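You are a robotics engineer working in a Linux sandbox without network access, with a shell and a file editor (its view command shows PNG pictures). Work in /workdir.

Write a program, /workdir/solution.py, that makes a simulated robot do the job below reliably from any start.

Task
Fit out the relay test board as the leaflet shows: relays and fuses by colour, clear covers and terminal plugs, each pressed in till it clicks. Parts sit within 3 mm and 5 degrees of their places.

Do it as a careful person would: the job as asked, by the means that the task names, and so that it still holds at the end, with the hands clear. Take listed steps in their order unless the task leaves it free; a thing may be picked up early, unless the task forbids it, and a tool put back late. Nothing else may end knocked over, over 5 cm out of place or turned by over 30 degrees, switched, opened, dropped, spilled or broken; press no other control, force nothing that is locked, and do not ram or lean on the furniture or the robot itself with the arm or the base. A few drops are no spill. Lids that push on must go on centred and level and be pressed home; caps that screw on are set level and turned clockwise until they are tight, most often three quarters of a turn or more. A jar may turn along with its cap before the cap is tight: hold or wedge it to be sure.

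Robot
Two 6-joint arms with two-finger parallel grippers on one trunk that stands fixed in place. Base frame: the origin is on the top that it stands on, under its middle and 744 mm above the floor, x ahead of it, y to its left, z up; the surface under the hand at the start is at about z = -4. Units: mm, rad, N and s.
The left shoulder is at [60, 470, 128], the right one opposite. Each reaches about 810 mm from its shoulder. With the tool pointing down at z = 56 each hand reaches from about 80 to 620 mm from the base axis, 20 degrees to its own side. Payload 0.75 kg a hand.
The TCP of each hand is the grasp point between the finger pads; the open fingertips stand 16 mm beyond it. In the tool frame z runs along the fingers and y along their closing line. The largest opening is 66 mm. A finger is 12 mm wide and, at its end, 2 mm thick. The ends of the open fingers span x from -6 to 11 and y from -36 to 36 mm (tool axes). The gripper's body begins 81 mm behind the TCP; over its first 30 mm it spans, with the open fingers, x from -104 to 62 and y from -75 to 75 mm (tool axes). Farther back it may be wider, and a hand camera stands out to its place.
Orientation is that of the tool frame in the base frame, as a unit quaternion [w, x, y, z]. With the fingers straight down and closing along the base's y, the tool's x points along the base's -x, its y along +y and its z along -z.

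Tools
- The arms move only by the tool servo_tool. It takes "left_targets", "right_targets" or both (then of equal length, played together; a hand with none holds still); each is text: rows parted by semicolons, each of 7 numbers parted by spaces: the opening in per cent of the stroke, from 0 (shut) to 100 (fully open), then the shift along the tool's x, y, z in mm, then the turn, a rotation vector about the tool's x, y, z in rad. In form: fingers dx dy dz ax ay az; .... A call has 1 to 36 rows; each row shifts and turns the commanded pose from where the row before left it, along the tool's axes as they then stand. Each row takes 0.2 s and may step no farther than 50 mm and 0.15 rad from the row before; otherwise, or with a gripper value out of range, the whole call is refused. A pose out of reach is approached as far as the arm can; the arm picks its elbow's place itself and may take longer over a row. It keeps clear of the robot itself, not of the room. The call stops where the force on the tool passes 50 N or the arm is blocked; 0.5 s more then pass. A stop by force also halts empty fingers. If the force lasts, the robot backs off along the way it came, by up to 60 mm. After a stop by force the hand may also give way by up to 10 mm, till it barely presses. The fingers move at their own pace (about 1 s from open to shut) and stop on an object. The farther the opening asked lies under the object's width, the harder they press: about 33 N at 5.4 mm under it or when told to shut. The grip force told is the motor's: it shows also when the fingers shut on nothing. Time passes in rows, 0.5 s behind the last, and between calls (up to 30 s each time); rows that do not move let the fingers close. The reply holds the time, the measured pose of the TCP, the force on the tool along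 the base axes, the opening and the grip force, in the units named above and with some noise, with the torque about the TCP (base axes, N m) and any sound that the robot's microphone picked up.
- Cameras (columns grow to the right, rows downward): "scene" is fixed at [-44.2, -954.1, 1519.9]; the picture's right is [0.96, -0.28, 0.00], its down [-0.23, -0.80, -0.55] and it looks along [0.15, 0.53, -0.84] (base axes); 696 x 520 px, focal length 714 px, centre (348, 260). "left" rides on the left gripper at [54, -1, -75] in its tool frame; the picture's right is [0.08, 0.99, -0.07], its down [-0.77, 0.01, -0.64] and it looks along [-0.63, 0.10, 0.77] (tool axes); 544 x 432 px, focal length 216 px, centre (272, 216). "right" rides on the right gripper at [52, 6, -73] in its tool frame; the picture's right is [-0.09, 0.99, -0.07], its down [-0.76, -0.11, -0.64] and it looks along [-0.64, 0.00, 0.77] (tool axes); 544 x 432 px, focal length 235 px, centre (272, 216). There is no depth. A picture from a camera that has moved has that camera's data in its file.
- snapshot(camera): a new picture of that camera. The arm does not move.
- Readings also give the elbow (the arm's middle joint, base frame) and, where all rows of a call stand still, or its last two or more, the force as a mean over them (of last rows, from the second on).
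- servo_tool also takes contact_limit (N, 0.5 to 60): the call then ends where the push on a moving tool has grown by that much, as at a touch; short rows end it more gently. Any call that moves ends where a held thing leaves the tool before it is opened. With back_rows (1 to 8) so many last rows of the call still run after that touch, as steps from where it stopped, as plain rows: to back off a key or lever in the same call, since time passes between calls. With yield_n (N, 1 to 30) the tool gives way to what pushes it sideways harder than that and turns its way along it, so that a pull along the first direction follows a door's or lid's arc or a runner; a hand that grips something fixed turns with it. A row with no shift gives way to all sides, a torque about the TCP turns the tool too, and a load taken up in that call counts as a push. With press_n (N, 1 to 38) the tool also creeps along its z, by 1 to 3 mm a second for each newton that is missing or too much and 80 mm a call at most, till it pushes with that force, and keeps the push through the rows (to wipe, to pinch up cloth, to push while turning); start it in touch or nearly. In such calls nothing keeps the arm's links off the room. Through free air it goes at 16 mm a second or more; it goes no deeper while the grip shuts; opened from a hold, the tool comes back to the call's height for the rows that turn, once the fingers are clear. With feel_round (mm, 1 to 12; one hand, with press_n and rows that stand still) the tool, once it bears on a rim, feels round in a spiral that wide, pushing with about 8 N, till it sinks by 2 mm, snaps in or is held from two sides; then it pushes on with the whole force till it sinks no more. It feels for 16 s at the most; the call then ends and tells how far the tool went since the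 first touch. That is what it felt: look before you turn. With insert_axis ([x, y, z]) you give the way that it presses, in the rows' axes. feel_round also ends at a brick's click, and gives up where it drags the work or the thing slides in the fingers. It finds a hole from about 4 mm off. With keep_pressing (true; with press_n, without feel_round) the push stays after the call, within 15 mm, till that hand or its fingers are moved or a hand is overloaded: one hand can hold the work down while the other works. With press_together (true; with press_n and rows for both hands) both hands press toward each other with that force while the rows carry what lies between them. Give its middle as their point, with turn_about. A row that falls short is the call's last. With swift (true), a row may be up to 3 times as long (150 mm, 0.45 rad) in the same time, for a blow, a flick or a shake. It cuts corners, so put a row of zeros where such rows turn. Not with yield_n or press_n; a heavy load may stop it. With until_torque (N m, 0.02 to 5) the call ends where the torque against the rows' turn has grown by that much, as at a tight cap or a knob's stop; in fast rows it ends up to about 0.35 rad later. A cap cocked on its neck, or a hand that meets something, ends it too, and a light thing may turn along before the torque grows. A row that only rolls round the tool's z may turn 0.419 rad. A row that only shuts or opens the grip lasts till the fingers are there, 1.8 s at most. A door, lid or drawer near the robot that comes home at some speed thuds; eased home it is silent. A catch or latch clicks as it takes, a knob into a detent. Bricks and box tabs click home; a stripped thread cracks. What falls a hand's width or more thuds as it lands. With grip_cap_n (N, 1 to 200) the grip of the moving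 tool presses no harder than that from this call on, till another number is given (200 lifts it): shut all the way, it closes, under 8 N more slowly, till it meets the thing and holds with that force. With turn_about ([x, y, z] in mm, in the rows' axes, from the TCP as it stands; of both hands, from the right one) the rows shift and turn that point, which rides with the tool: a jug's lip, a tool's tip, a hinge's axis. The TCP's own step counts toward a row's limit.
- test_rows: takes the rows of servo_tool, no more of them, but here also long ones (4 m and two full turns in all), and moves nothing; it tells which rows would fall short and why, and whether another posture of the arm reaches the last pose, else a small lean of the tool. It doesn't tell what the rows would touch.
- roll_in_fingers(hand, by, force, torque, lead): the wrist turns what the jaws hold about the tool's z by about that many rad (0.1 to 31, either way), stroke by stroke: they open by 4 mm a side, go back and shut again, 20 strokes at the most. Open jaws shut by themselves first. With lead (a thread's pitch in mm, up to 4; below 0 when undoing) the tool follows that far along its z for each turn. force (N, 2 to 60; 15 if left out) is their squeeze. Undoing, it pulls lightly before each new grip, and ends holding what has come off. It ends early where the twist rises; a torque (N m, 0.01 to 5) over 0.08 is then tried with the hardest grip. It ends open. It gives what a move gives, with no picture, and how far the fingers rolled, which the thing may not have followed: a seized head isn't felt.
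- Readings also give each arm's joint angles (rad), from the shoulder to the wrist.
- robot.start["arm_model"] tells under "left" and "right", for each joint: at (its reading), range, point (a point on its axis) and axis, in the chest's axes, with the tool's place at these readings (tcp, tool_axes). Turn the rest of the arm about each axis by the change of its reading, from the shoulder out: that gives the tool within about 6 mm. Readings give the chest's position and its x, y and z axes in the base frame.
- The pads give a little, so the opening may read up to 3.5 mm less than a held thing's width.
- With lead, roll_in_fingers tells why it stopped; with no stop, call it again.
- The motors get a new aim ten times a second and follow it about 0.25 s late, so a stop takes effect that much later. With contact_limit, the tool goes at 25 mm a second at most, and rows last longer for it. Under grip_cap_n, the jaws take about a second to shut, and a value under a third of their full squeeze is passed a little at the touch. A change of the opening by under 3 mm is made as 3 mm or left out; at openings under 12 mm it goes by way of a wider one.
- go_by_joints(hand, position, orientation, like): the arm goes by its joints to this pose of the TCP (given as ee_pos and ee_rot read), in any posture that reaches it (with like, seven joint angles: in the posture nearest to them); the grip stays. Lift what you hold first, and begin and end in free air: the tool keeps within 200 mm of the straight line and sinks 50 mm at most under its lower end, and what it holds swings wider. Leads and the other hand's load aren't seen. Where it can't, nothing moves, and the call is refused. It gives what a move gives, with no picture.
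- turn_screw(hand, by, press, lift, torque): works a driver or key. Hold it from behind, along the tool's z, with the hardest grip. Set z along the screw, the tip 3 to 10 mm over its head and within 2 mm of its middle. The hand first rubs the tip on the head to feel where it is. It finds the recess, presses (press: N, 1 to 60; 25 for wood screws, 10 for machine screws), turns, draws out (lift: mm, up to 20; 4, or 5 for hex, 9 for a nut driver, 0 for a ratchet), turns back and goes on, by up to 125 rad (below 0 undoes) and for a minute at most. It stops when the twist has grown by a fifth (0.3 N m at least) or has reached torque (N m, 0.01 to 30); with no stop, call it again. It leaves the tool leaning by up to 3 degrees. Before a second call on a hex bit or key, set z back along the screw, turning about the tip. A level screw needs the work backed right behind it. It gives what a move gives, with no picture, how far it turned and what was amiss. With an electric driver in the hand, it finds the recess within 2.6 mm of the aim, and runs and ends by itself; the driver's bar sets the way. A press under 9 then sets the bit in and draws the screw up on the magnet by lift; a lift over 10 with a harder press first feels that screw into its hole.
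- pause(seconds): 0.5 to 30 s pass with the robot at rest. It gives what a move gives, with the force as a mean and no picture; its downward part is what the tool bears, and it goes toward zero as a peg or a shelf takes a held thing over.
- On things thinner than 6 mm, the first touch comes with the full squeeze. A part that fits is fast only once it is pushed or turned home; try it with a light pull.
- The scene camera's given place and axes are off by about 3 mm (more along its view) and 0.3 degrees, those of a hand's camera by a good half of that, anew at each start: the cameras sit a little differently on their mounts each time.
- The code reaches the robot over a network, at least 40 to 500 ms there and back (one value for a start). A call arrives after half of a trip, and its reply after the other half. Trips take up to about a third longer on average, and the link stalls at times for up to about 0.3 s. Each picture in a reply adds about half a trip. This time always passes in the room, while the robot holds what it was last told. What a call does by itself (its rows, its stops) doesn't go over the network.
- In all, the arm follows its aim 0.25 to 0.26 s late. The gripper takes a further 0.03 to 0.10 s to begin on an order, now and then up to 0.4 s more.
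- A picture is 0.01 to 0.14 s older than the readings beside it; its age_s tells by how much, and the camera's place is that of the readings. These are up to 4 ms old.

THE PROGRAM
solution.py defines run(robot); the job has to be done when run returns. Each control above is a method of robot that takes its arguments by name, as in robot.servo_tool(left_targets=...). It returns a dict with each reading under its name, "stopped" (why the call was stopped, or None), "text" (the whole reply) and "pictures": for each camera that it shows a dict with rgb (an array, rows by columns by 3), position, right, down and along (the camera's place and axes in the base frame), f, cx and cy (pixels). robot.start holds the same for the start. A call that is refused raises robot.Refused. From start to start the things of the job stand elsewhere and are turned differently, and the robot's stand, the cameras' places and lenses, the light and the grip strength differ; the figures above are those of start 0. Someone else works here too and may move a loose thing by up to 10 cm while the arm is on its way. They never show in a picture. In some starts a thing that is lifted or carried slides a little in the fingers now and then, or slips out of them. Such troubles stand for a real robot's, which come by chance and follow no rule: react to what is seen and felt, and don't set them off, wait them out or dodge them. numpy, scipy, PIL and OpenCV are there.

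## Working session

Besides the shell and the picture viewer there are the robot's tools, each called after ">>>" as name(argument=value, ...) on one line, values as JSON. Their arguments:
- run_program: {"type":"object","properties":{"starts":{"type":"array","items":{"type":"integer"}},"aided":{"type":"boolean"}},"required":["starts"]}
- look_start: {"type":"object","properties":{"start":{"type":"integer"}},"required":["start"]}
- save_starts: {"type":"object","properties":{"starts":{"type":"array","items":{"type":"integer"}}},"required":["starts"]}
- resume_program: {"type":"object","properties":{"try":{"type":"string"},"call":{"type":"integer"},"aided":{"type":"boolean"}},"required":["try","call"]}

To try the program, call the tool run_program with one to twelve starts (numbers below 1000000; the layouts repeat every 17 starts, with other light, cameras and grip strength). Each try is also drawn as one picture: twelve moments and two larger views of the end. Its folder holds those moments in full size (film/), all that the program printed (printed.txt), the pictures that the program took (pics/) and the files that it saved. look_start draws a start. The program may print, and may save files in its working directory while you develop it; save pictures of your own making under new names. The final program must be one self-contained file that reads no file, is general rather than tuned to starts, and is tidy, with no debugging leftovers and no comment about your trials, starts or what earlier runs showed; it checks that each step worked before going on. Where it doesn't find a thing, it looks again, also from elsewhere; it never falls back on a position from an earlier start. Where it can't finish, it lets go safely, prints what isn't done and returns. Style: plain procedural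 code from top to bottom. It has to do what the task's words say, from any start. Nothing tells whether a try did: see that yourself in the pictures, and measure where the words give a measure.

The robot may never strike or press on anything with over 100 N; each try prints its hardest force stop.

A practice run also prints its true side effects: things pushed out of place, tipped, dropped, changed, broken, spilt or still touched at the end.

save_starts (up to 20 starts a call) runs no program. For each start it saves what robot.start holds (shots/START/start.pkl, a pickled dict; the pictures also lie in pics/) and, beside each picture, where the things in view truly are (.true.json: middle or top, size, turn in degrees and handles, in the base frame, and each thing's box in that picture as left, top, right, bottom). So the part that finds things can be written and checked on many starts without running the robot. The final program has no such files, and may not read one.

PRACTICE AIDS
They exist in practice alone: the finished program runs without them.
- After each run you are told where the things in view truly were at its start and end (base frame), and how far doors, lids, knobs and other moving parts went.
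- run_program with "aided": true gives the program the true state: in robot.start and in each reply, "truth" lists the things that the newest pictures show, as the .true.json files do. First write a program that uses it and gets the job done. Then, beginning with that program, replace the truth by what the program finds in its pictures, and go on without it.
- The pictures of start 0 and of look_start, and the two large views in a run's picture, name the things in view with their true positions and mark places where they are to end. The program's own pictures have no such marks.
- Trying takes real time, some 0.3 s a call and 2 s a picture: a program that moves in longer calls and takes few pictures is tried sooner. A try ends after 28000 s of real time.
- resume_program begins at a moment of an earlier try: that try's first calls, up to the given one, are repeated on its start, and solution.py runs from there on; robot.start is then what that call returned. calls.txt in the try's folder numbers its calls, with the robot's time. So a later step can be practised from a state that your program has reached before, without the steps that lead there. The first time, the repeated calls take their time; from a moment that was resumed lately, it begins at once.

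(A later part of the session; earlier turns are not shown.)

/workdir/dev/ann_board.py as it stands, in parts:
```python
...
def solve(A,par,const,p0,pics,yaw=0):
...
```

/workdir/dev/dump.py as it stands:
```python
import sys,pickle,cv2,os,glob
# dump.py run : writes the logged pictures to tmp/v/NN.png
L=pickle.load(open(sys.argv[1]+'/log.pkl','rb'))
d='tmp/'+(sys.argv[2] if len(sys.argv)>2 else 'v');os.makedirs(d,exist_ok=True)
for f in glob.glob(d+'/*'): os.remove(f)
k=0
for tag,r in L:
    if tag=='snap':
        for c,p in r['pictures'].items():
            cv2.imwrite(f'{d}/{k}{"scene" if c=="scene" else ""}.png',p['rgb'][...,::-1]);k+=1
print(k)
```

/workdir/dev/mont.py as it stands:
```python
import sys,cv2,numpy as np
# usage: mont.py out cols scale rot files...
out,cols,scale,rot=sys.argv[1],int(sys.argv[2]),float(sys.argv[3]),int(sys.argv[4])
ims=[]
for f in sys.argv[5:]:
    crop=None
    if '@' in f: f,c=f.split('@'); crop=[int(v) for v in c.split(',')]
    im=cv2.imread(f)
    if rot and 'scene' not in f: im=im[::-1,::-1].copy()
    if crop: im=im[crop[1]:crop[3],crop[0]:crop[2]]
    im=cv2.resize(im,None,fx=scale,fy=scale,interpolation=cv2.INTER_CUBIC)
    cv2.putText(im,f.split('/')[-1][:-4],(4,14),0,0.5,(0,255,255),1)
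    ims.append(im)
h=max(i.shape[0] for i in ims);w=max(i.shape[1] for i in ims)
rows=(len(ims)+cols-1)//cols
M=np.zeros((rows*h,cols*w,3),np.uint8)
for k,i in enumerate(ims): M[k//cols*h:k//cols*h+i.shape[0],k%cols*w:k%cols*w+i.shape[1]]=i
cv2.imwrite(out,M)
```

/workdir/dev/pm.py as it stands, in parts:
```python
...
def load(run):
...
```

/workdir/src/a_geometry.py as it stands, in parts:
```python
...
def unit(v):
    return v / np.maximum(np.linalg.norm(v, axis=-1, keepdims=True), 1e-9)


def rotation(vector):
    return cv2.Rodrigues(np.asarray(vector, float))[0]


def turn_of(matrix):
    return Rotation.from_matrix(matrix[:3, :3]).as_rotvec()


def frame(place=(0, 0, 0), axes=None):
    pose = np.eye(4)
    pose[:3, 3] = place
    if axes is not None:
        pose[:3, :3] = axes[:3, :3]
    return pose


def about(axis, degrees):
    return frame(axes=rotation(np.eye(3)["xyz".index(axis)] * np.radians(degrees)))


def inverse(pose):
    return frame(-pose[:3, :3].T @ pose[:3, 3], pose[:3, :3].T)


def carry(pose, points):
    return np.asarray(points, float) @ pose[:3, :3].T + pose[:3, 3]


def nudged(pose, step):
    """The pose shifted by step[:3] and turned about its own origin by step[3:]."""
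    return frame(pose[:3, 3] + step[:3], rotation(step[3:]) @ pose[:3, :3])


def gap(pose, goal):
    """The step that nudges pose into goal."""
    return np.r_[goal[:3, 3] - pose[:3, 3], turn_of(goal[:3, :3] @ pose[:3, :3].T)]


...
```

```bash
cd /workdir && cat > src/c_arm.py <<'E'
# ---------------------------------------------------------------- the arms

JOINTS = [0, 1, 3, 4, 5, 6]
STROKE = 66.0
DOWN = frame(axes=np.diag([-1.0, 1.0, -1.0]))


def forward(arm, joints):
    """The tool's pose at these joint angles, and its Jacobian."""
    chain, axes, points = np.eye(4), [], []
    for axis, point, angle in zip(arm["axes"], arm["points"], joints - arm["zero"]):
        axes.append(chain[:3, :3] @ axis)
        points.append(carry(chain, point))
        turn = rotation(axis * angle)
        chain = chain @ frame(point - turn @ point, turn)
    pose = chain @ arm["tool"]
    return pose, np.vstack([np.cross(axes, pose[:3, 3] - points).T, np.transpose(axes)])


def joints_for(arm, goal, joints):
    """The joint angles near the given ones that reach the goal, or None."""
    for _ in range(25):
        pose, jacobian = forward(arm, joints)
        step = np.linalg.lstsq(jacobian, gap(pose, goal), rcond=None)[0]
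        joints = joints + step / max(1, np.abs(step).max() / 0.5)
        if np.abs(step).max() < 1e-4:
            return joints
    return None


def take_readings(arm, reply):
    side = arm["side"]
    arm["joints"] = np.array(reply[side + "_joint angles"])[JOINTS]
    arm["read"] = forward(arm, arm["joints"])[0]
    arm["width"] = reply[side + "_width"]
    arm["force"] = np.array(reply[side + "_wrist_force"])


def arm_of(robot, side):
    model = robot.start["arm_model"][side]
    chest = np.array(robot.start["chest position"])
    arm = {"robot": robot, "side": side, "zero": np.array(model["at"])[JOINTS],
           "range": np.array(model["range"])[JOINTS], "axes": unit(np.array(model["axis"])[JOINTS]),
           "points": np.array(model["point"])[JOINTS] + chest, "opening": STROKE,
           "tool": frame(model["tcp"] + chest, Rotation.from_matrix(np.transpose(model["tool_axes"])).as_matrix()),
           "sag": np.array([0, 6, 0, 0, 0, 0]) / 1000, "play": np.array([3, 13, 8, 5, 5, 3]) / 1000,
           "way": np.zeros(6)}
    take_readings(arm, robot.start)
    arm["command"], arm["aim"] = arm["read"], arm["joints"]
    return arm


def send(arm, poses, **options):
    """One row for each commanded pose."""
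    rows = []
    for pose in poses:
        step = inverse(arm["command"]) @ pose
        row = np.r_[100 * arm["opening"] / STROKE, step[:3, 3], turn_of(step)]
        rows.append(" ".join("%.5f" % value for value in row))
        arm["command"] = pose
    reply = arm["robot"].servo_tool(**{arm["side"] + "_targets": "; ".join(rows)}, **options)
    take_readings(arm, reply)
    arm["aim"] = joints_for(arm, arm["command"], arm["joints"])
    return reply


def line(start, goal, stride=35.0, swing=0.13):
    step = gap(start, goal)
    count = int(max(np.linalg.norm(step[:3]) / stride, np.linalg.norm(step[3:]) / swing)) + 1
    return [nudged(start, step * (i + 1) / count) for i in range(count)]


E
cat > dev/rec.py <<'E'
import pickle, time
np.set_printoptions(suppress=True,linewidth=200,precision=2)
LOG=[]
class Rec:
    def __init__(s,robot): s.r=robot; s.start=robot.start; s.Refused=robot.Refused; LOG.append(('start',robot.start))
    def __getattr__(s,name):
        def call(**kw):
            r=getattr(s.r,name)(**kw); r=dict(r); r['args']=kw; LOG.append(('snap' if name=='snapshot' else name,r)); return r
        return call
def run(robot):
    try: main(Rec(robot))
    finally: pickle.dump(LOG,open('log.pkl','wb'))
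E
cat > tmp/e1.py <<'E'
def travel(arm,goal,**kw):
    P=line(arm['command'],goal)
    for i in range(0,len(P),36): r=send(arm,P[i:i+36],**kw)
    return r
def fine(arm,goal,rows=1):
    want=joints_for(arm,goal,arm['joints']);step=want-arm['joints']
    way=np.where(np.abs(step)>0.0011,np.sign(step),0)
    aim=np.where(way!=0,want-arm['sag']+way*arm['play'],arm['aim'])
    P=[forward(arm,np.where(way!=0,aim-step*(1-k/rows),aim))[0] for k in range(0 if rows>1 else 1,rows+1)]
    q0=arm['joints'];r=send(arm,P)
    miss=(arm['joints']-want)*(way!=0);rev=way*arm['way']<0
    arm['sag']=arm['sag']+miss*np.where(rev,0.5,1)*0.8;arm['play']=np.maximum(arm['play']-rev*way*miss*0.5*0.8,0.001)
    arm['way']=np.where(way!=0,way,arm['way'])
    g=gap(goal,arm['read']);r['aim']=arm['aim']
    print('  step',np.round(step*1000),'miss',np.round(miss*1000),'e',np.round((arm['joints']-arm['aim'])*1000),'err',g[:3].round(1),np.degrees(g[3:]).round(1))
    return g
def rep(arm,r,tag):
    print(tag,'read',arm['read'][:3,3],'cmd',arm['command'][:3,3],'rot',np.degrees(gap(arm['command'],arm['read'])[3:]),'e',np.round((arm['joints']-arm['aim'])*1000),'F',arm['force'],r[arm['side']+'_torque'],r['time_s'],'|',r['stopped'],[l for l in r['text'].split('\n') if not l.startswith(('left_','right_','chest','time_s','left joints','right joints'))])
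def main(robot):
    L,R=arm_of(robot,'left'),arm_of(robot,'right');rng=np.random.default_rng(0)
    travel(R,frame([300,-330,220],DOWN))
    travel(L,frame([380,40,200],about('z',15)@about('y',-50)@DOWN))
    for w in (66,50,36,24,12,0):
        L['opening']=w;rep(L,send(L,[L['command']]*3),'w%d'%w);print(L['width']);robot.snapshot(camera='left')
    travel(L,frame([160,130,70],DOWN))
    for k in range(8):
        goal=frame(np.array([160,130,50])+rng.normal(0,1,3)*(3 if k%2 else 1.2),DOWN);print('goal',goal[:3,3])
        for i in range(3):
            if np.linalg.norm(fine(L,goal)[:3])<0.6: break
    print(L['sag']*1000,L['play']*1000)
    fine(L,frame([160,130,25],DOWN),4)
    rep(L,send(L,line(L['command'],frame([0,0,-40])@L['command'],3),contact_limit=5),'touch')
    rep(L,send(L,[L['command']]*3),'still')
    rep(L,send(L,line(L['command'],frame([0,0,40])@L['command'],10)),'up40')
    rep(L,send(L,line(L['command'],frame([0,0,-30])@L['command'],10)),'down30')
    for n in (8,20,35):
        rep(L,send(L,[L['command']]*15,press_n=n,keep_pressing=True),'press%d'%n);robot.snapshot(camera='left')
    rep(L,robot.pause(seconds=1),'pause')
    rep(L,send(L,[L['command']]*3),'still')
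    rep(L,send(L,[L['command']]*15,press_n=20),'press20 nokeep')
    rep(L,send(L,[L['command']]*3),'still')
    for k in range(6): rep(L,send(L,[frame([0,0,-5])@L['command']]*3),'down5')
    rep(L,send(L,line(L['command'],frame([0,0,80])@L['command'],10)),'up80')
E
cat src/a_geometry.py src/c_arm.py dev/rec.py tmp/e1.py > solution.py
```

```text
(no output)
```

>>> run_program(starts=[0], aided=true)

```text
start 0: the program ran to its end; ended at 87 s after 56 calls; force stops 2, the hardest at 65 N; side effects: none; picture: runs/006_start0/film.png
truly, at the start (base frame, mm): blue relay middle [222.0, 337.0, 19.0], turned -119.0 degrees; yellow relay middle [256.0, 386.0, 19.0], turned -21.0 degrees; yellow relay middle [245.0, 262.0, 19.0], turned 159.0 degrees; blue relay middle [248.0, 209.0, 19.0], turned -64.0 degrees; relay cover middle [323.0, 383.0, 18.0], turned -159.0 degrees; relay cover middle [324.0, 318.0, 18.0], turned 21.0 degrees; relay cover middle [351.0, 267.0, 18.0], turned 15.0 degrees; relay cover middle [351.0, 213.0, 18.0], turned -172.0 degrees; red fuse middle [331.0, -296.0, 16.0], turned -108.0 degrees; red fuse middle [316.0, -344.0, 16.0], turned -108.0 degrees; blue fuse middle [347.0, -248.0, 16.0], turned -108.0 degrees; red fuse middle [287.0, -399.0, 15.0], turned 70.0 degrees; terminal plug middle [246.0, -269.0, 12.0], turned -108.0 degrees; terminal plug middle [230.0, -317.0, 12.0], turned -108.0 degrees; terminal plug middle [215.0, -365.0, 12.0], turned -108.0 degrees; fuse tray middle [281.0, -306.0, 4.0], turned -108.0 degrees
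truly, at the end (base frame, mm): blue relay middle [222.0, 337.0, 19.0], turned -119.0 degrees; yellow relay middle [256.0, 386.0, 19.0], turned -21.0 degrees; yellow relay middle [245.0, 262.0, 19.0], turned 159.0 degrees; blue relay middle [248.0, 209.0, 19.0], turned -64.0 degrees; relay cover middle [323.0, 383.0, 18.0], turned -159.0 degrees; relay cover middle [324.0, 318.0, 18.0], turned 21.0 degrees; relay cover middle [351.0, 267.0, 18.0], turned 15.0 degrees; relay cover middle [351.0, 213.0, 18.0], turned -172.0 degrees; red fuse middle [331.0, -296.0, 16.0], turned -108.0 degrees; red fuse middle [316.0, -344.0, 16.0], turned -108.0 degrees; blue fuse middle [347.0, -248.0, 16.0], turned -108.0 degrees; red fuse middle [287.0, -399.0, 15.0], turned 70.0 degrees; terminal plug middle [262.0, -220.0, 12.0], turned -108.0 degrees; terminal plug middle [246.0, -269.0, 12.0], turned -108.0 degrees; terminal plug middle [230.0, -317.0, 12.0], turned -108.0 degrees; terminal plug middle [215.0, -365.0, 12.0], turned -108.0 degrees
.8 39.6] [0.4, 0.0, 0.05] 69.8 | None []
press20 nokeep read [159.69 129.47  13.43] cmd [157.28 130.94 -10.48] rot [-1.25 -0.82 -0.09] e [ -1. -62.  -8. -11.  46.   5.] F [-2.  10.3 23.3] [-0.02, -0.1, -0.06] 73.8 | None []
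still read [159.69 129.47  13.43] cmd [157.28 130.94 -10.48] rot [-1.25 -0.82 -0.09] e [ -1. -62.  -8. -11.  46.   5.] F [-2.3  9.2 22.6] [0.22, -0.01, 0.05] 75.4 | None []
down5 read [159.35 129.37  13.43] cmd [157.28 130.94 -15.48] rot [-1.25 -0.82 -0.15] e [ -0. -74. -12. -11.  61.   5.] F [-4.  13.5 32. ] [0.41, 0.01, -0.01] 77.0 | None []
down5 read [159.52 129.    13.44] cmd [157.28 130.94 -20.48] rot [-1.38 -0.77 -0.01] e [ -1. -87. -15.  -9.  74.   6.] F [ 0.1 -0.6  1.9] [-0.15, -0.05, 0.04] 78.3 | stopped in row 3 (left hand): the force on the tool passed its limit at 60 N (the readings are from after the stop); the commanded pose is now the measured one ['stops so far: 1, the hardest at 60 N', 'stopped in row 3 (left hand): the force on the tool passed its limit at 60 N (the readings are from after the stop); the commanded pose is now the measured one']
down5 read [159.42 129.34  13.69] cmd [157.28 130.94 -25.48] rot [-1.44 -0.79 -0.01] e [  -1. -101.  -15.   -9.   89.    6.] F [-2.   1.7 14. ] [0.41, 0.01, -0.02] 80.0 | None ['stops so far: 1, the hardest at 60 N']
down5 read [159.55 128.92  13.73] cmd [157.28 130.94 -30.48] rot [-1.77 -0.89 -0.01] e [  -1. -116.  -15.  -10.   97.    6.] F [-4.1  9.9 26.1] [0.48, 0.02, 0.03] 81.5 | None ['stops so far: 1, the hardest at 60 N']
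down5 read [158.98 128.53  13.28] cmd [157.28 130.94 -35.48] rot [-1.96 -0.85  0.01] e [  -0. -129.  -15.   -8.  107.    6.] F [-4.5 15.  40.8] [0.55, 0.12, 0.0] 83.1 | None ['stops so far: 1, the hardest at 60 N']
down5 read [159.09 128.39  13.46] cmd [157.28 130.94 -40.48] rot [-2.31 -0.87  0.03] e [  -1. -145.  -13.   -6.  115.    5.] F [-0.5  0.7  4.2] [-0.2, -0.12, 0.01] 84.4 | stopped in row 3 (left hand): the force on the tool passed its limit at 65 N (the readings are from after the stop); the commanded pose is now the measured one ['stops so far: 2, the hardest at 65 N', 'stopped in row 3 (left hand): the force on the tool passed its limit at 65 N (the readings are from after the stop); the commanded pose is now the measured one']
up80 read [157.86 132.92  86.85] cmd [157.28 130.94  39.52] rot [-1.17 -0.67  0.1 ] e [  -0. -100.  -47.   -7.  124.    6.] F [-0.1 -0.8 -5. ] [-0.28, -0.08, 0.03] 87.1 | None ['stops so far: 2, the hardest at 65 N']
```

```bash
cd /workdir && head -52 runs/006_start0/printed.txt | cut -c1-420
```

```text
w66 read [379.01  40.45 206.49] cmd [380.  40. 200.] rot [-0.53 -0.02 -0.04] e [  1. -10.  -5.   4.   4.  -5.] F [-0.7  0.3  3.5] [0.05, 0.12, 0.1] 5.7 | None []
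66.1
w50 read [378.99  41.19 204.92] cmd [380.  40. 200.] rot [-0.58 -0.12  0.24] e [  1. -10.   1.   2.   3.   4.] F [-0.1 -2.9  3.1] [0.14, 0.13, 0.23] 8.2 | None []
50.0
w36 read [379.27  40.92 204.27] cmd [380.  40. 200.] rot [-0.57 -0.21  0.09] e [  1. -10.   4.  -0.  -1.   5.] F [-0.8 -0.9  1.9] [-0.01, 0.15, 0.06] 10.6 | None []
36.0
w24 read [379.18  40.42 203.57] cmd [380.  40. 200.] rot [-0.48 -0.07 -0.01] e [ 1. -8.  2.  2. -1.  2.] F [-2.7  7.5 -1.4] [-0.12, -0.1, -0.16] 13.0 | None []
24.1
w12 read [379.27  40.92 204.27] cmd [380.  40. 200.] rot [-0.57 -0.21  0.09] e [  1. -10.   4.  -0.  -1.   5.] F [-0.6 -2.4  3.5] [0.05, 0.16, 0.16] 15.4 | None []
11.9
w0 read [379.24  41.31 202.86] cmd [380.  40. 200.] rot [-0.03 -0.06  0.09] e [ 1. -6.  2. -0.  4. -1.] F [-3.7 11.2 -2.8] [-0.24, -0.02, -0.18] 17.8 | None []
0.0
goal [160.15 129.84  50.77]
  step [ -4.  24.  33.  18. -64. -17.] miss [ 2. -3.  4. -6.  0.  9.] e [  5. -10.  -4. -11.   5.  12.] err [-0.   1.4  0.1] [ 0.1 -0.3  0.2]
  step [-2.  3. -4.  6. -0. -9.] miss [-1. -1. -1. -1. -0. -0.] e [  3. -11.  11. -11.   1.  10.] err [ 0.9 -0.9  0.6] [-0.3 -0.1  0. ]
  step [1. 1. 1. 1. 4. 0.] miss [ 4. -1. -0. -0. -4. -0.] e [  1. -12.   9. -13.  -9.  10.] err [-0.3 -2.   1.1] [-0.4 -0.3 -0.3]
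goal [160.31 128.39  51.08]
  step [-3.  5. -4.  3.  7.  1.] miss [ 0. -1.  2.  1. -1. -0.] e [  3. -13.  13. -10.  -9.   5.] err [-0.3  0.3 -0.1] [-0.   0.1 -0.3]
goal [161.56 131.14  49.16]
  step [-6. -2. 10. -1. -8.  0.] miss [ 2. -2. -1.  0. -1.  0.] e [  5.  12.  -4. -10.   4.   6.] err [-0.5 -0.9  1. ] [-0.2 -0.  -0. ]
  step [-2.  2.  1. -1.  1. -1.] miss [-5.  0.  0.  0. -0.  0.] e [ -1. -12.   1.  -7.  -1.   6.] err [ 1.1  0.6 -1. ] [-0.2  0.2  0.5]
  step [ 5. -0. -4. -4.  6. -1.] miss [  2.   0.  -4. -11.   1.   0.] e [ -1.  -7.   8. -11.  -8.   6.] err [ 1.5 -0.5 -0.8] [ 0.3 -0.5 -0.4]
goal [156.2  128.13  50.12]
  step [15. -3. -3. 11.  4. 16.] miss [-1.  1. -1. -1.  1. -0.] e [ -3.  13.   8. -11.  -6.   4.] err [ 0.6  0.1 -0. ] [ 0.1 -0.   0. ]
  step [ 1. -1.  1.  1. -1.  0.] miss [-1. -0.  4. -0. -4. -0.] e [ -4.  10.  -1. -11.   1.   4.] err [ 0.5  0.7 -0.2] [-0.1 -0.1  0. ]
  step [ 1.  2. -4.  1.  4.  0.] miss [ 1. -0.  3.  0.  1. -0.] e [ -3. -12.  11.  -9.  -5.   4.] err [-0.8  1.1 -0.7] [ 0.2  0.1 -0. ]
goal [157.21 129.74  48.5 ]
  step [-5. -0.  4. -1. -8. -4.] miss [ 5.  0.  3.  0. -3. -1.] e [  4. -12.   1.  -9.  -1.   9.] err [-1.9 -0.1 -0.8] [-0.   0.  -0.3]
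  step [-5. -0. -3. -1.  3.  1.] miss [ 1.  0.  1. -0. -1.  1.] e [  3. -11.  11. -11.  -6.   5.] err [-0.1  0.1 -0.7] [ 0.1 -0.  -0. ]
  step [-1. -1. -1.  1.  1. -1.] miss [-0. -4.  0.  0.  0.  0.] e [ 2.  9. 11. -9. -4.  8.] err [-0.1  0.1  1.1] [-0.1  0.   0.3]
goal [157.8  128.37  49.05]
  step [-0.  7. -7. -1.  2. -4.] miss [ 0. -2.  2. -0. -0. -3.] e [  2. -14.  13. -11.  -7.   7.] err [-0.1  0.6  0. ] [ 0.  -0.  -0.2]
goal [160.49 131.25  49.85]
  step [-10.  -5.   5.   1.   1.  -7.] miss [-3. -2. -2.  0.  0. -5.] e [-0.  9.  0. -8. -4.  2.] err [ 0.8 -0.   1. ] [-0.1  0.1 -0. ]
  step [ 3.  2.  2. -2. -2.  5.] miss [ 3. -2.  3. -3. -5.  7.] e [ -2. -15.   4. -11.  -5.   8.] err [-0.5  0.  -0.3] [-0.1 -0.2  0.1]
goal [164.1  128.    51.05]
  step [-10.  11. -21.   3.  13. -14.] miss [ 4.  2. -3. -1. -2.  5.] e [  5. -13.  13. -13.  -9.  11.] err [-0.8 -1.6 -0.1] [-0.1 -0.1  0. ]
  step [-4. -2.  3.  1.  2. -5.] miss [ 3.  2. -3. -0.  3.  2.] e [  7.  13.   0. -13.  -6.  12.] err [-0.8 -0.5 -0.1] [ 0.1 -0.  -0.1]
  step [-3. -2.  3.  1. -3. -2.] miss [-1. -2. -3. -0.  5.  0.] e [  5.  10.  -2. -13.   3.  12.] err [0.6 0.  1.3] [ 0. -0.  0.]
[  1.82  -2.03   4.87 -11.07  -2.2    8.54] [ 3.3  12.69  6.1   1.39  3.98  3.03]
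  step [ 11.  45.  47.   1. -92.   9.] miss [-2.  4. -2.  0. -4. -5.] e [ -3. -10.  -3. -10.  -2.   0.] err [ 0.6 -1.1 -1. ] [-0.1  0.1 -0.1]
touch read [160.08 130.64  13.48] cmd [157.28 130.94 -20.48] rot [-0.43 -0.58 -0.15] e [ -3. -82. -23. -11.  94.   3.] F [-0.9  2.2 -0.7] [-0.29, -0.13, -0.04] 47.1 | stopped in row 6 (left hand): the force on the tool changed by as much as was asked; the commanded pose now lies on the row's line, as far along as the tool got ["stopped in row 6 (left hand): the force on the tool changed by as much as was asked; the c
still read [160.08 130.64  13.48] cmd [157.28 130.94 -20.48] rot [-0.43 -0.58 -0.15] e [ -3. -82. -23. -11.  94.   3.] F [-0.1 -0.7 -0.5] [-0.23, -0.16, -0.02] 48.7 | None []
up40 read [158.52 133.85  47.48] cmd [157.28 130.94  19.52] rot [ 0.68 -0.29 -0.15] e [ -1. -57. -31. -11.  99.   3.] F [ 0.6 -0.9 -5.4] [-0.23, -0.18, -0.04] 50.6 | None []
down30 read [159.56 129.82  28.57] cmd [157.28 130.94 -10.48] rot [-0.59 -0.62 -0.1 ] e [ -1. -89. -32. -11. 109.   5.] F [ 0.5 -1.   4. ] [0.32, 0.01, -0.05] 52.4 | None []
press8 read [159.75 129.26  13.96] cmd [157.28 130.94 -10.48] rot [-0.87 -0.71 -0.09] e [ -1. -59. -15. -11.  57.   5.] F [-0.1  4.3 12.1] [0.13, 0.02, 0.03] 56.4 | None []
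press20 read [159.6  129.78  13.76] cmd [157.28 130.94 -10.48] rot [-0.97 -0.74 -0.09] e [ -1. -61. -11. -11.  53.   5.] F [-0.5  4.  23.2] [0.38, 0.01, -0.06] 61.0 | None []
press35 read [159.35 129.37  13.43] cmd [157.28 130.94 -10.48] rot [-1.25 -0.82 -0.15] e [ -0. -62.  -8. -11.  46.   5.] F [-3.8 14.8 40.6] [0.16, -0.07, -0.04] 65.5 | None []
pause read [159.35 129.37  13.43] cmd [157.28 130.94 -10.48] rot [-1.25 -0.82 -0.15] e [ -0. -62.  -8. -11.  46.   5.] F [-3.8 14.8 40.6] [0.41, 0.01, 0.04] 68.2 | None []
still read [159.35 129.37  13.43] cmd [157.28 130.94 -10.48] rot [-1.25 -0.82 -0.15] e [ -0. -62.  -8. -11.  46.   5.] F [-3.3 12.8 39.6] [0.4, 0.0, 0.05] 69.8 | None []
press20 nokeep read [159.69 129.47  13.43] cmd [157.28 130.94 -10.48] rot [-1.25 -0.82 -0.09] e [ -1. -62.  -8. -11.  46.   5.] F [-2.  10.3 23.3] [-0.02, -0.1, -0.06] 73.8 | None []
still read [159.69 129.47  13.43] cmd [157.28 130.94 -10.48] rot [-1.25 -0.82 -0.09] e [ -1. -62.  -8. -11.  46.   5.] F [-2.3  9.2 22.6] [0.22, -0.01, 0.05] 75.4 | None []
```

```bash
cd /workdir && cat > tmp/e2.py <<'E'
def travel(arm,goal,**kw):
    P=line(arm['command'],goal)
    for i in range(0,len(P),36): r=send(arm,P[i:i+36],**kw)
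    return r
def rep(arm,r,tag):
    print(tag,'err',gap(arm['command'],arm['read'])[:3].round(1),'q',np.round(np.degrees(arm['joints'])*10).astype(int),'e',np.round((arm['joints']-arm['aim'])*1000).astype(int),'F',arm['force'],r['time_s'],r['stopped'] or '')
def main(robot):
    L,R=arm_of(robot,'left'),arm_of(robot,'right');rng=np.random.default_rng(0)
    for i in range(3): rep(L,send(L,[L['command']]),'zero')
    travel(R,frame([300,-330,220],DOWN))
    rep(L,travel(L,frame([260,30,90],DOWN)),'go')
    for i in range(3): rep(L,send(L,[L['command']]),'zero')
    for i in range(2): rep(L,send(L,[L['command']]*10),'zero10')
    r=robot.pause(seconds=10);take_readings(L,r);rep(L,r,'pause')
    for w in (50,36,50):
        L['opening']=w;rep(L,send(L,[L['command']]*3),'w%d'%w)
    rep(L,send(L,[L['command']]),'zero')
    q0=L['aim'].copy();amp=np.array([1,3,2,1.5,1.5,1.5])/1000
    for k in list(range(1,9))+list(range(7,-9,-1))+list(range(-7,9)):
        rep(L,send(L,[forward(L,q0+amp*k)[0]]),'ramp%3d'%k)
E
cat src/a_geometry.py src/c_arm.py dev/rec.py tmp/e2.py > solution.py
```

```text
(no output)
```

>>> run_program(starts=[0], aided=true)

```text
start 0: the program ran to its end; ended at 80 s after 55 calls; force stops 0; side effects: none; picture: runs/007_start0/film.png
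truly, at the start (base frame, mm): blue relay middle [222.0, 337.0, 19.0], turned -119.0 degrees; yellow relay middle [256.0, 386.0, 19.0], turned -21.0 degrees; yellow relay middle [245.0, 262.0, 19.0], turned 159.0 degrees; blue relay middle [248.0, 209.0, 19.0], turned -64.0 degrees; relay cover middle [323.0, 383.0, 18.0], turned -159.0 degrees; relay cover middle [324.0, 318.0, 18.0], turned 21.0 degrees; relay cover middle [351.0, 267.0, 18.0], turned 15.0 degrees; relay cover middle [351.0, 213.0, 18.0], turned -172.0 degrees; red fuse middle [331.0, -296.0, 16.0], turned -108.0 degrees; red fuse middle [316.0, -344.0, 16.0], turned -108.0 degrees; blue fuse middle [347.0, -248.0, 16.0], turned -108.0 degrees; red fuse middle [287.0, -399.0, 15.0], turned 70.0 degrees; terminal plug middle [246.0, -269.0, 12.0], turned -108.0 degrees; terminal plug middle [230.0, -317.0, 12.0], turned -108.0 degrees; terminal plug middle [215.0, -365.0, 12.0], turned -108.0 degrees; fuse tray middle [281.0, -306.0, 4.0], turned -108.0 degrees
truly, at the end (base frame, mm): blue relay middle [222.0, 337.0, 19.0], turned -119.0 degrees; yellow relay middle [256.0, 386.0, 19.0], turned -21.0 degrees; yellow relay middle [245.0, 262.0, 19.0], turned 159.0 degrees; blue relay middle [248.0, 209.0, 19.0], turned -64.0 degrees; relay cover middle [323.0, 383.0, 18.0], turned -159.0 degrees; relay cover middle [324.0, 318.0, 18.0], turned 21.0 degrees; relay cover middle [351.0, 267.0, 18.0], turned 15.0 degrees; relay cover middle [351.0, 213.0, 18.0], turned -172.0 degrees; red fuse middle [331.0, -296.0, 16.0], turned -108.0 degrees; red fuse middle [316.0, -344.0, 16.0], turned -108.0 degrees; blue fuse middle [347.0, -248.0, 16.0], turned -108.0 degrees; red fuse middle [287.0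, -399.0, 15.0], turned 70.0 degrees; terminal plug middle [262.0, -220.0, 12.0], turned -108.0 degrees; terminal plug middle [246.0, -269.0, 12.0], turned -108.0 degrees; terminal plug middle [230.0, -317.0, 12.0], turned -108.0 degrees; terminal plug middle [215.0, -365.0, 12.0], turned -108.0 degrees
 287 767  -3 753 656] e [ 2 17  2 -4 -1  3] F [  3.4 -10.7  -1.4] 53.4 
ramp -2 err [ -1.7   1.5 -11. ] q [656 287 767  -3 753 656] e [ 3 20  4 -3  1  5] F [-0.2 -0.8 -5.3] 54.5 
ramp -3 err [ -1.8   1.7 -11.9] q [656 287 765  -5 754 656] e [ 4 23  2 -5  4  6] F [ 2.8 -3.8 -4.1] 55.7 
ramp -4 err [ -1.2   0.8 -10.6] q [655 285 762  -5 753 654] e [ 3 22 -1 -4  4  4] F [ 2.2 -4.5 -3.7] 56.9 
ramp -5 err [ -1.6   0.4 -11.5] q [655 285 760  -6 753 654] e [ 4 25 -3 -3  5  5] F [ 1.1 -1.4 -4.3] 58.0 
ramp -6 err [ -1.3   1.1 -10.8] q [654 282 759  -7 753 654] e [ 3 23 -2 -4  7  7] F [ 3.1 -6.4 -3. ] 59.1 
ramp -7 err [ -1.8   1.2 -10.5] q [654 279 759  -8 752 654] e [ 4 21  0 -4  6  8] F [ 3.4 -5.4 -1.9] 60.3 
ramp -8 err [ -2.5   1.8 -12.6] q [654 279 759  -9 752 654] e [ 5 24  2 -5  8 10] F [ 0.8 -3.  -3.8] 61.5 
ramp -7 err [-1.2  0.7 -9.5] q [654 278 759  -9 750 654] e [ 4 19  0 -6  3  8] F [ 3.2 -8.  -2.5] 62.6 
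ramp -6 err [ 0.1 -0.1 -7.4] q [654 278 759  -9 749 654] e [ 3 16 -2 -8  0  7] F [ 4.4 -7.6 -2. ] 63.8 
ramp -5 err [ 0.5 -0.  -6.2] q [654 278 761  -8 749 654] e [ 2 13 -1 -7 -2  5] F [  5.1 -11.2  -0.2] 65.0 
ramp -4 err [ 1.  -0.2 -4.7] q [654 278 762  -7 749 654] e [ 1 10 -1 -7 -3  4] F [  4.6 -10.    1. ] 66.1 
ramp -3 err [ 1.6 -0.5 -2.7] q [654 278 762  -6 750 654] e [ 0  7 -3 -6 -3  2] F [ 2.5 -5.1 -0.1] 67.3 
ramp -2 err [ 1.9  0.7 -2.7] q [654 278 766  -6 750 654] e [-1  4  2 -8 -4  1] F [ 4.  -7.5  1.1] 68.4 
ramp -1 err [ 2.6  0.4 -0.6] q [654 278 766  -5 751 654] e [-2  1  0 -8 -4 -1] F [-1.   1.9 -1.1] 69.6 
ramp  0 err [ 1.7 -0.4  1.4] q [656 278 766  -5 753 656] e [  1  -2  -2 -10  -2   2] F [-1.3  4.4 -1.3] 70.7 
ramp  1 err [ 1.5 -0.   3.4] q [656 278 766  -3 757 656] e [ 0 -5 -4 -7  3  0] F [-4.1  9.  -1.8] 71.9 
ramp  2 err [ 2.6 -0.6  5.4] q [656 278 766  -3 757 656] e [-1 -8 -6 -9  2 -1] F [-0.3  1.1  3.4] 73.0 
ramp  3 err [ 3.  -0.8  5.9] q [656 279 767  -1 757 656] e [-2 -9 -6 -7  0 -3] F [ 1.4 -1.   3.7] 74.2 
ramp  4 err [ 2.3 -1.1  4.6] q [658 282 769  -1 757 657] e [ 0 -7 -5 -9 -1 -2] F [-0.3  3.5  0.4] 75.4 
ramp  5 err [ 2.6 -0.8  4.5] q [658 283 771   0 757 660] e [-1 -8 -3 -8 -3  1] F [ 0.3 -1.3  2.7] 76.5 
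ramp  6 err [ 3.  -0.8  4.8] q [658 285 772   1 758 660] e [-2 -8 -4 -8 -2  0] F [-1.6  0.8  1.9] 77.7 
ramp  7 err [ 2.6 -0.2  4.1] q [659 286 775   1 758 661] e [-1 -9  0 -9 -4  0] F [-1.   1.8  0.6] 78.8 
ramp  8 err [1.8 0.6 4.1] q [660 286 779   2 758 662] e [  0 -12   5 -10  -5   0] F [ 0.1 -0.3  3.1] 80.0
```

```bash
cd /workdir && head -31 runs/007_start0/printed.txt
```

```text
zero err [0. 0. 0.] q [ 536  259  515    1 1035  533] e [0 0 0 0 0 0] F [ 1.3 -1.7  1.7] 1.1 
zero err [0. 0. 0.] q [ 536  259  515    1 1035  533] e [0 0 0 0 0 0] F [ 0.6 -2.2  2.2] 2.2 
zero err [0. 0. 0.] q [ 536  259  515    1 1035  533] e [0 0 0 0 0 0] F [ 1.5 -2.1  2.3] 3.3 
go err [ 0.7 -0.1  5.2] q [656 275 763  -3 759 657] e [ 1 -7 -7 -6  9  4] F [ 0.1 -0.9  3. ] 7.2 
zero err [ 0.8 -0.2  4. ] q [656 276 764  -3 758 657] e [ 1 -5 -6 -6  7  4] F [0.7 0.  3.1] 8.3 
zero err [ 0.8 -0.2  4. ] q [656 276 764  -3 758 657] e [ 1 -5 -6 -6  7  4] F [ 0.  -0.9  3.5] 9.5 
zero err [ 0.8 -0.2  4. ] q [656 276 764  -3 758 657] e [ 1 -5 -6 -6  7  4] F [ 1.4 -1.8  3. ] 10.6 
zero10 err [ 0.8 -0.2  4. ] q [656 276 764  -3 758 657] e [ 1 -5 -6 -6  7  4] F [-0.6 -0.1  3.4] 13.5 
zero10 err [ 0.8 -0.2  4. ] q [656 276 764  -3 758 657] e [ 1 -5 -6 -6  7  4] F [ 0.1 -0.9  3.9] 16.5 
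pause err [ 0.8 -0.2  4. ] q [656 276 764  -3 758 657] e [ 1 -5 -6 -6  7  4] F [ 0.5 -1.1  3.8] 27.4 
w50 err [ 0.9 -0.5  4. ] q [656 276 764  -3 757 657] e [ 1 -5 -6 -6  5  4] F [0.2 0.1 3. ] 29.2 
w36 err [ 0.9 -0.5  4. ] q [656 276 764  -3 757 657] e [ 1 -5 -6 -6  5  4] F [-0.4 -0.4  3. ] 31.0 
w50 err [ 0.9 -0.5  4. ] q [656 276 764  -3 757 657] e [ 1 -5 -6 -6  5  4] F [-0.2  1.1  3.1] 32.7 
zero err [ 0.9 -0.5  4. ] q [656 276 764  -3 757 657] e [ 1 -5 -6 -6  5  4] F [-1.6  2.6  1.7] 33.9 
ramp  1 err [ 1.8 -0.6  4. ] q [656 276 768  -3 753 657] e [ 0 -8 -1 -7 -4  2] F [ 1.4 -1.5  3.5] 35.0 
ramp  2 err [ 2.1 -0.3  3.4] q [656 278 770  -2 753 657] e [-1 -8  1 -7 -5  1] F [-1.9  4.   2.1] 36.2 
ramp  3 err [2.8 0.  3.5] q [656 280 770  -2 755 657] e [-2 -7 -1 -8 -3 -1] F [-1.8  4.1  0.7] 37.3 
ramp  4 err [ 3.  -0.   4.6] q [656 280 772   0 755 657] e [ -3 -10   0  -7  -4  -2] F [ 1.  -1.2  3.9] 38.5 
ramp  5 err [ 3.  -0.4  5.2] q [657 282 772   0 757 657] e [ -2 -10  -2  -8  -3  -4] F [-1.3  4.8  1. ] 39.6 
ramp  6 err [2.8 0.7 4.2] q [658 283 776   0 757 659] e [ -2 -11   3 -10  -4  -2] F [-1.7  3.9  1.4] 40.8 
ramp  7 err [3.  0.8 4.7] q [658 284 777   2 758 659] e [ -3 -12   3  -8  -4  -4] F [ 1.1 -2.1  2.8] 41.9 
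ramp  8 err [3.1 0.4 5.6] q [658 285 778   4 758 659] e [ -4 -14   3  -6  -5  -5] F [0.4 0.2 2.9] 43.0 
ramp  7 err [1.8 1.5 2.7] q [658 286 778   4 759 659] e [-3 -9  5 -4 -2 -4] F [-4.4  8.1 -0.2] 44.2 
ramp  6 err [1.1 1.2 1.9] q [658 286 776   4 760 659] e [-2 -6  3 -3  1 -2] F [ 0.6 -0.5  1.6] 45.3 
ramp  5 err [-0.1  1.9 -0.1] q [658 286 776   4 760 659] e [-1 -3  5 -1  2 -1] F [-2.9  6.7 -2.2] 46.4 
ramp  4 err [ 0.2  2.8 -1.8] q [658 286 775   0 760 660] e [ 0  0  6 -7  4  3] F [-1.9  2.9 -0.8] 47.6 
ramp  3 err [-0.3  2.8 -3.3] q [658 286 774  -1 759 660] e [ 1  3  6 -7  4  4] F [-0.1 -0.6 -1.4] 48.8 
ramp  2 err [-0.7  2.  -4.2] q [658 286 772  -1 758 658] e [ 2  6  4 -6  4  2] F [ 0.6 -0.6 -1.1] 49.9 
ramp  1 err [ 0.3  1.2 -4.9] q [656 287 767  -1 758 657] e [ 0 11 -2 -4  5  2] F [-1.1  1.9 -2.6] 51.0 
ramp  0 err [-0.6  1.9 -6.9] q [656 287 767  -2 758 657] e [ 1 14  0 -4  7  4] F [ 0.6 -0.4 -1.8] 52.2 
ramp -1 err [-0.6  0.9 -9. ] q [656 287 767  -3 753 656] e [ 2 17  2 -4 -1  3] F [  3.4 -10.7  -1.4] 53.4 
```

```bash
cd /workdir
python dev/dump.py runs/006_start0 v && python dev/mont.py tmp/a.png 3 1.1 1 tmp/v/{0,1,2,3,4,5}.png
```

```text
9
```

View /workdir/tmp/a.png

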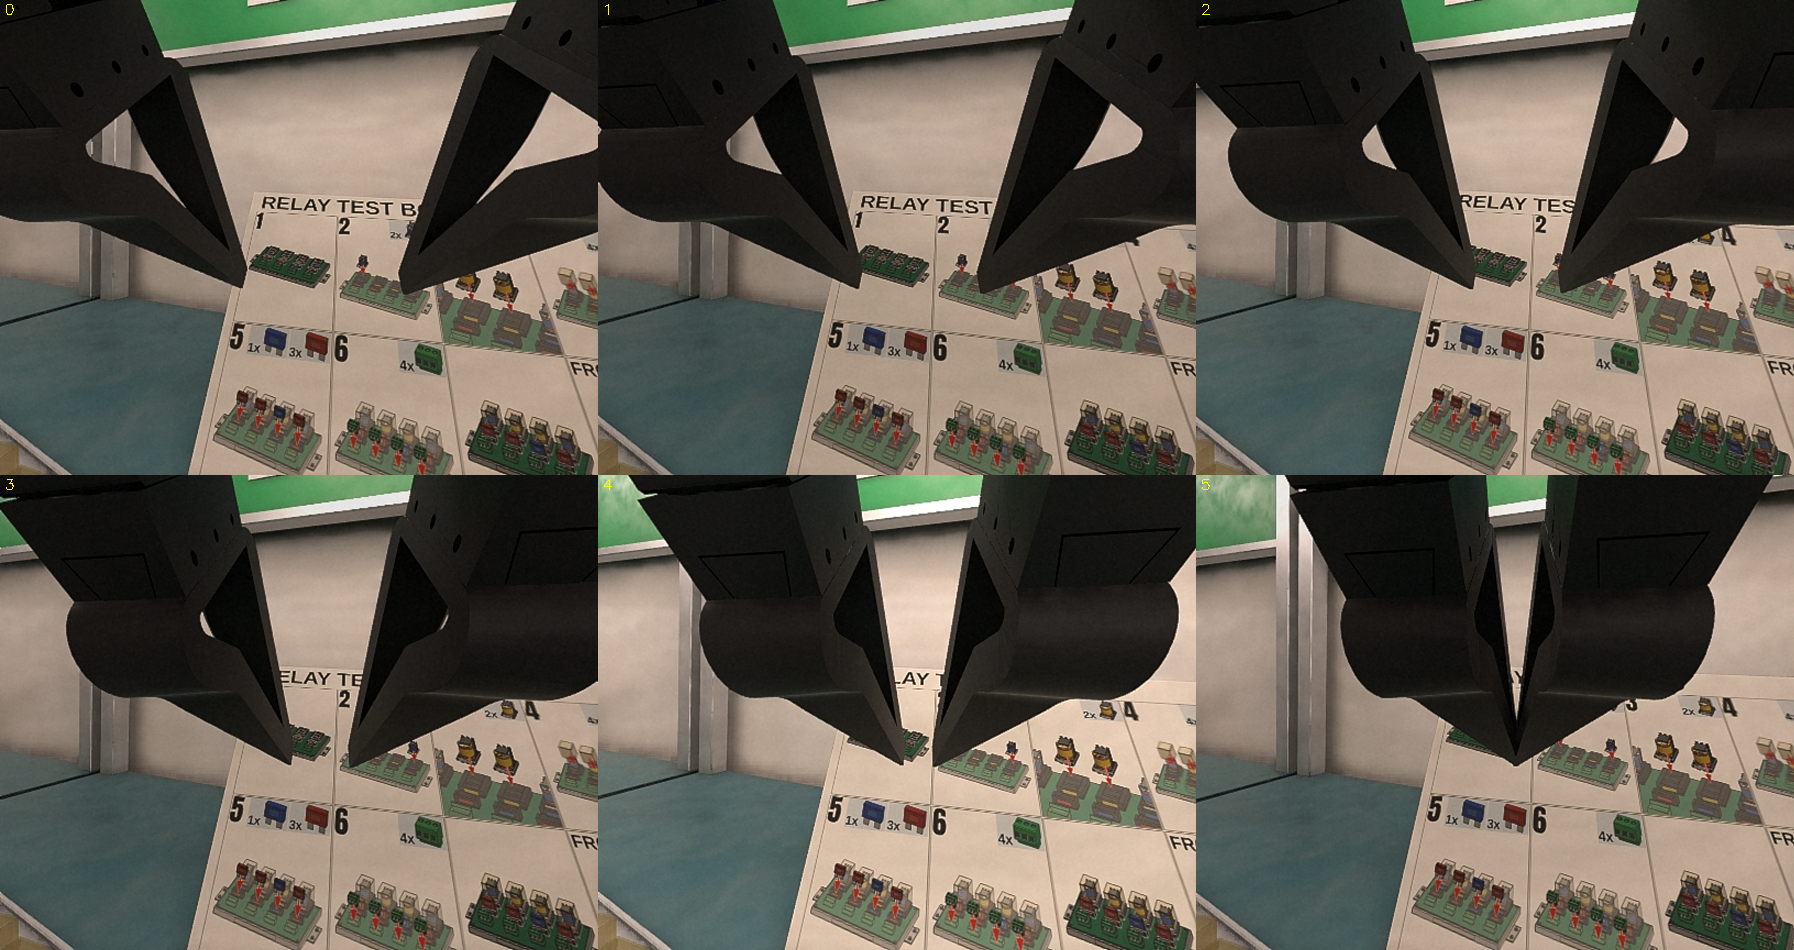

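```bash
cd /workdir && cat > tmp/fing.py <<'E'
exec(open('dev/pm.py').read())
st,V=load('006_start0');V=V[:6]
def toolview(v,h):
    v=dict(v);v['pose']=inverse(frame(*kin.pose(v['read'],h)))@v['pose'];v['w']=v['read'][h+'_width'];return v
V=[toolview(v,'left') for v in V]
def ray(k,p):
    p=(np.array(p)-(k%3*598,k//3*475))/1.1;p=np.array([543,431])-p;v=V[k]
    return v['pose'][:3,3],unit(v['pose'][:3,:3]@np.r_[(p-v['centre'])/v['f'],1])
def tri(obs):
    A=np.zeros((3,3));b=np.zeros(3)
    for k,s,p in obs:
        o,d=ray(k,p);o=o*(1,s,1)-(0,V[k]['w']/2,0);d=d*(1,s,1);M=np.eye(3)-np.outer(d,d);A+=M;b+=M@o
    return np.linalg.solve(A,b)
for n,o in dict(tipf=[(0,1,(243,287)),(5,1,(1515,766)),(0,-1,(403,294))],tipb=[(0,1,(248,268)),(0,-1,(398,274)),(3,1,(293,746)),(3,-1,(349,748))],
  sh=[(0,1,(186,68)),(5,1,(1497,535)),(5,-1,(1542,535)),(0,-1,(479,47))],notch=[(0,1,(163,57)),(0,-1,(501,35)),(3,1,(241,524)),(3,-1,(404,516))],top=[(0,1,(140,0)),(5,1,(1484,476))],
  kn=[(0,1,(110,219)),(5,1,(1420,698)),(5,-1,(1618,698)),(3,1,(165,698))],kb=[(0,1,(45,221)),(5,1,(1395,696)),(5,-1,(1650,698))],ko=[(2,1,(1228,155)),(5,1,(1341,625)),(5,-1,(1714,618)),(3,1,(66,630))],
  bc=[(2,1,(1235,127)),(5,1,(1345,598)),(5,-1,(1706,584))],bt=[(4,1,(637,498)),(5,1,(1290,492))],hole=[(0,1,(88,148)),(5,1,(1475,620)),(1,-1,(1143,135))]).items(): print(n,tri(o))
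E
python tmp/fing.py
```

```text
tipf [ 6.53  0.99 18.  ]
tipb [-2.25  0.33 16.71]
sh [-24.3    6.05 -56.12]
notch [-17.78   7.19 -60.37]
top [-17.58   7.54 -69.67]
kn [ 15.17  23.98 -33.93]
kb [ 24.39  22.83 -43.94]
ko [ 26.34  23.02 -59.58]
bc [ 22.39  22.98 -61.62]
bt [ 25.98  20.54 -72.79]
hole [ 18.87   6.59 -56.25]
```

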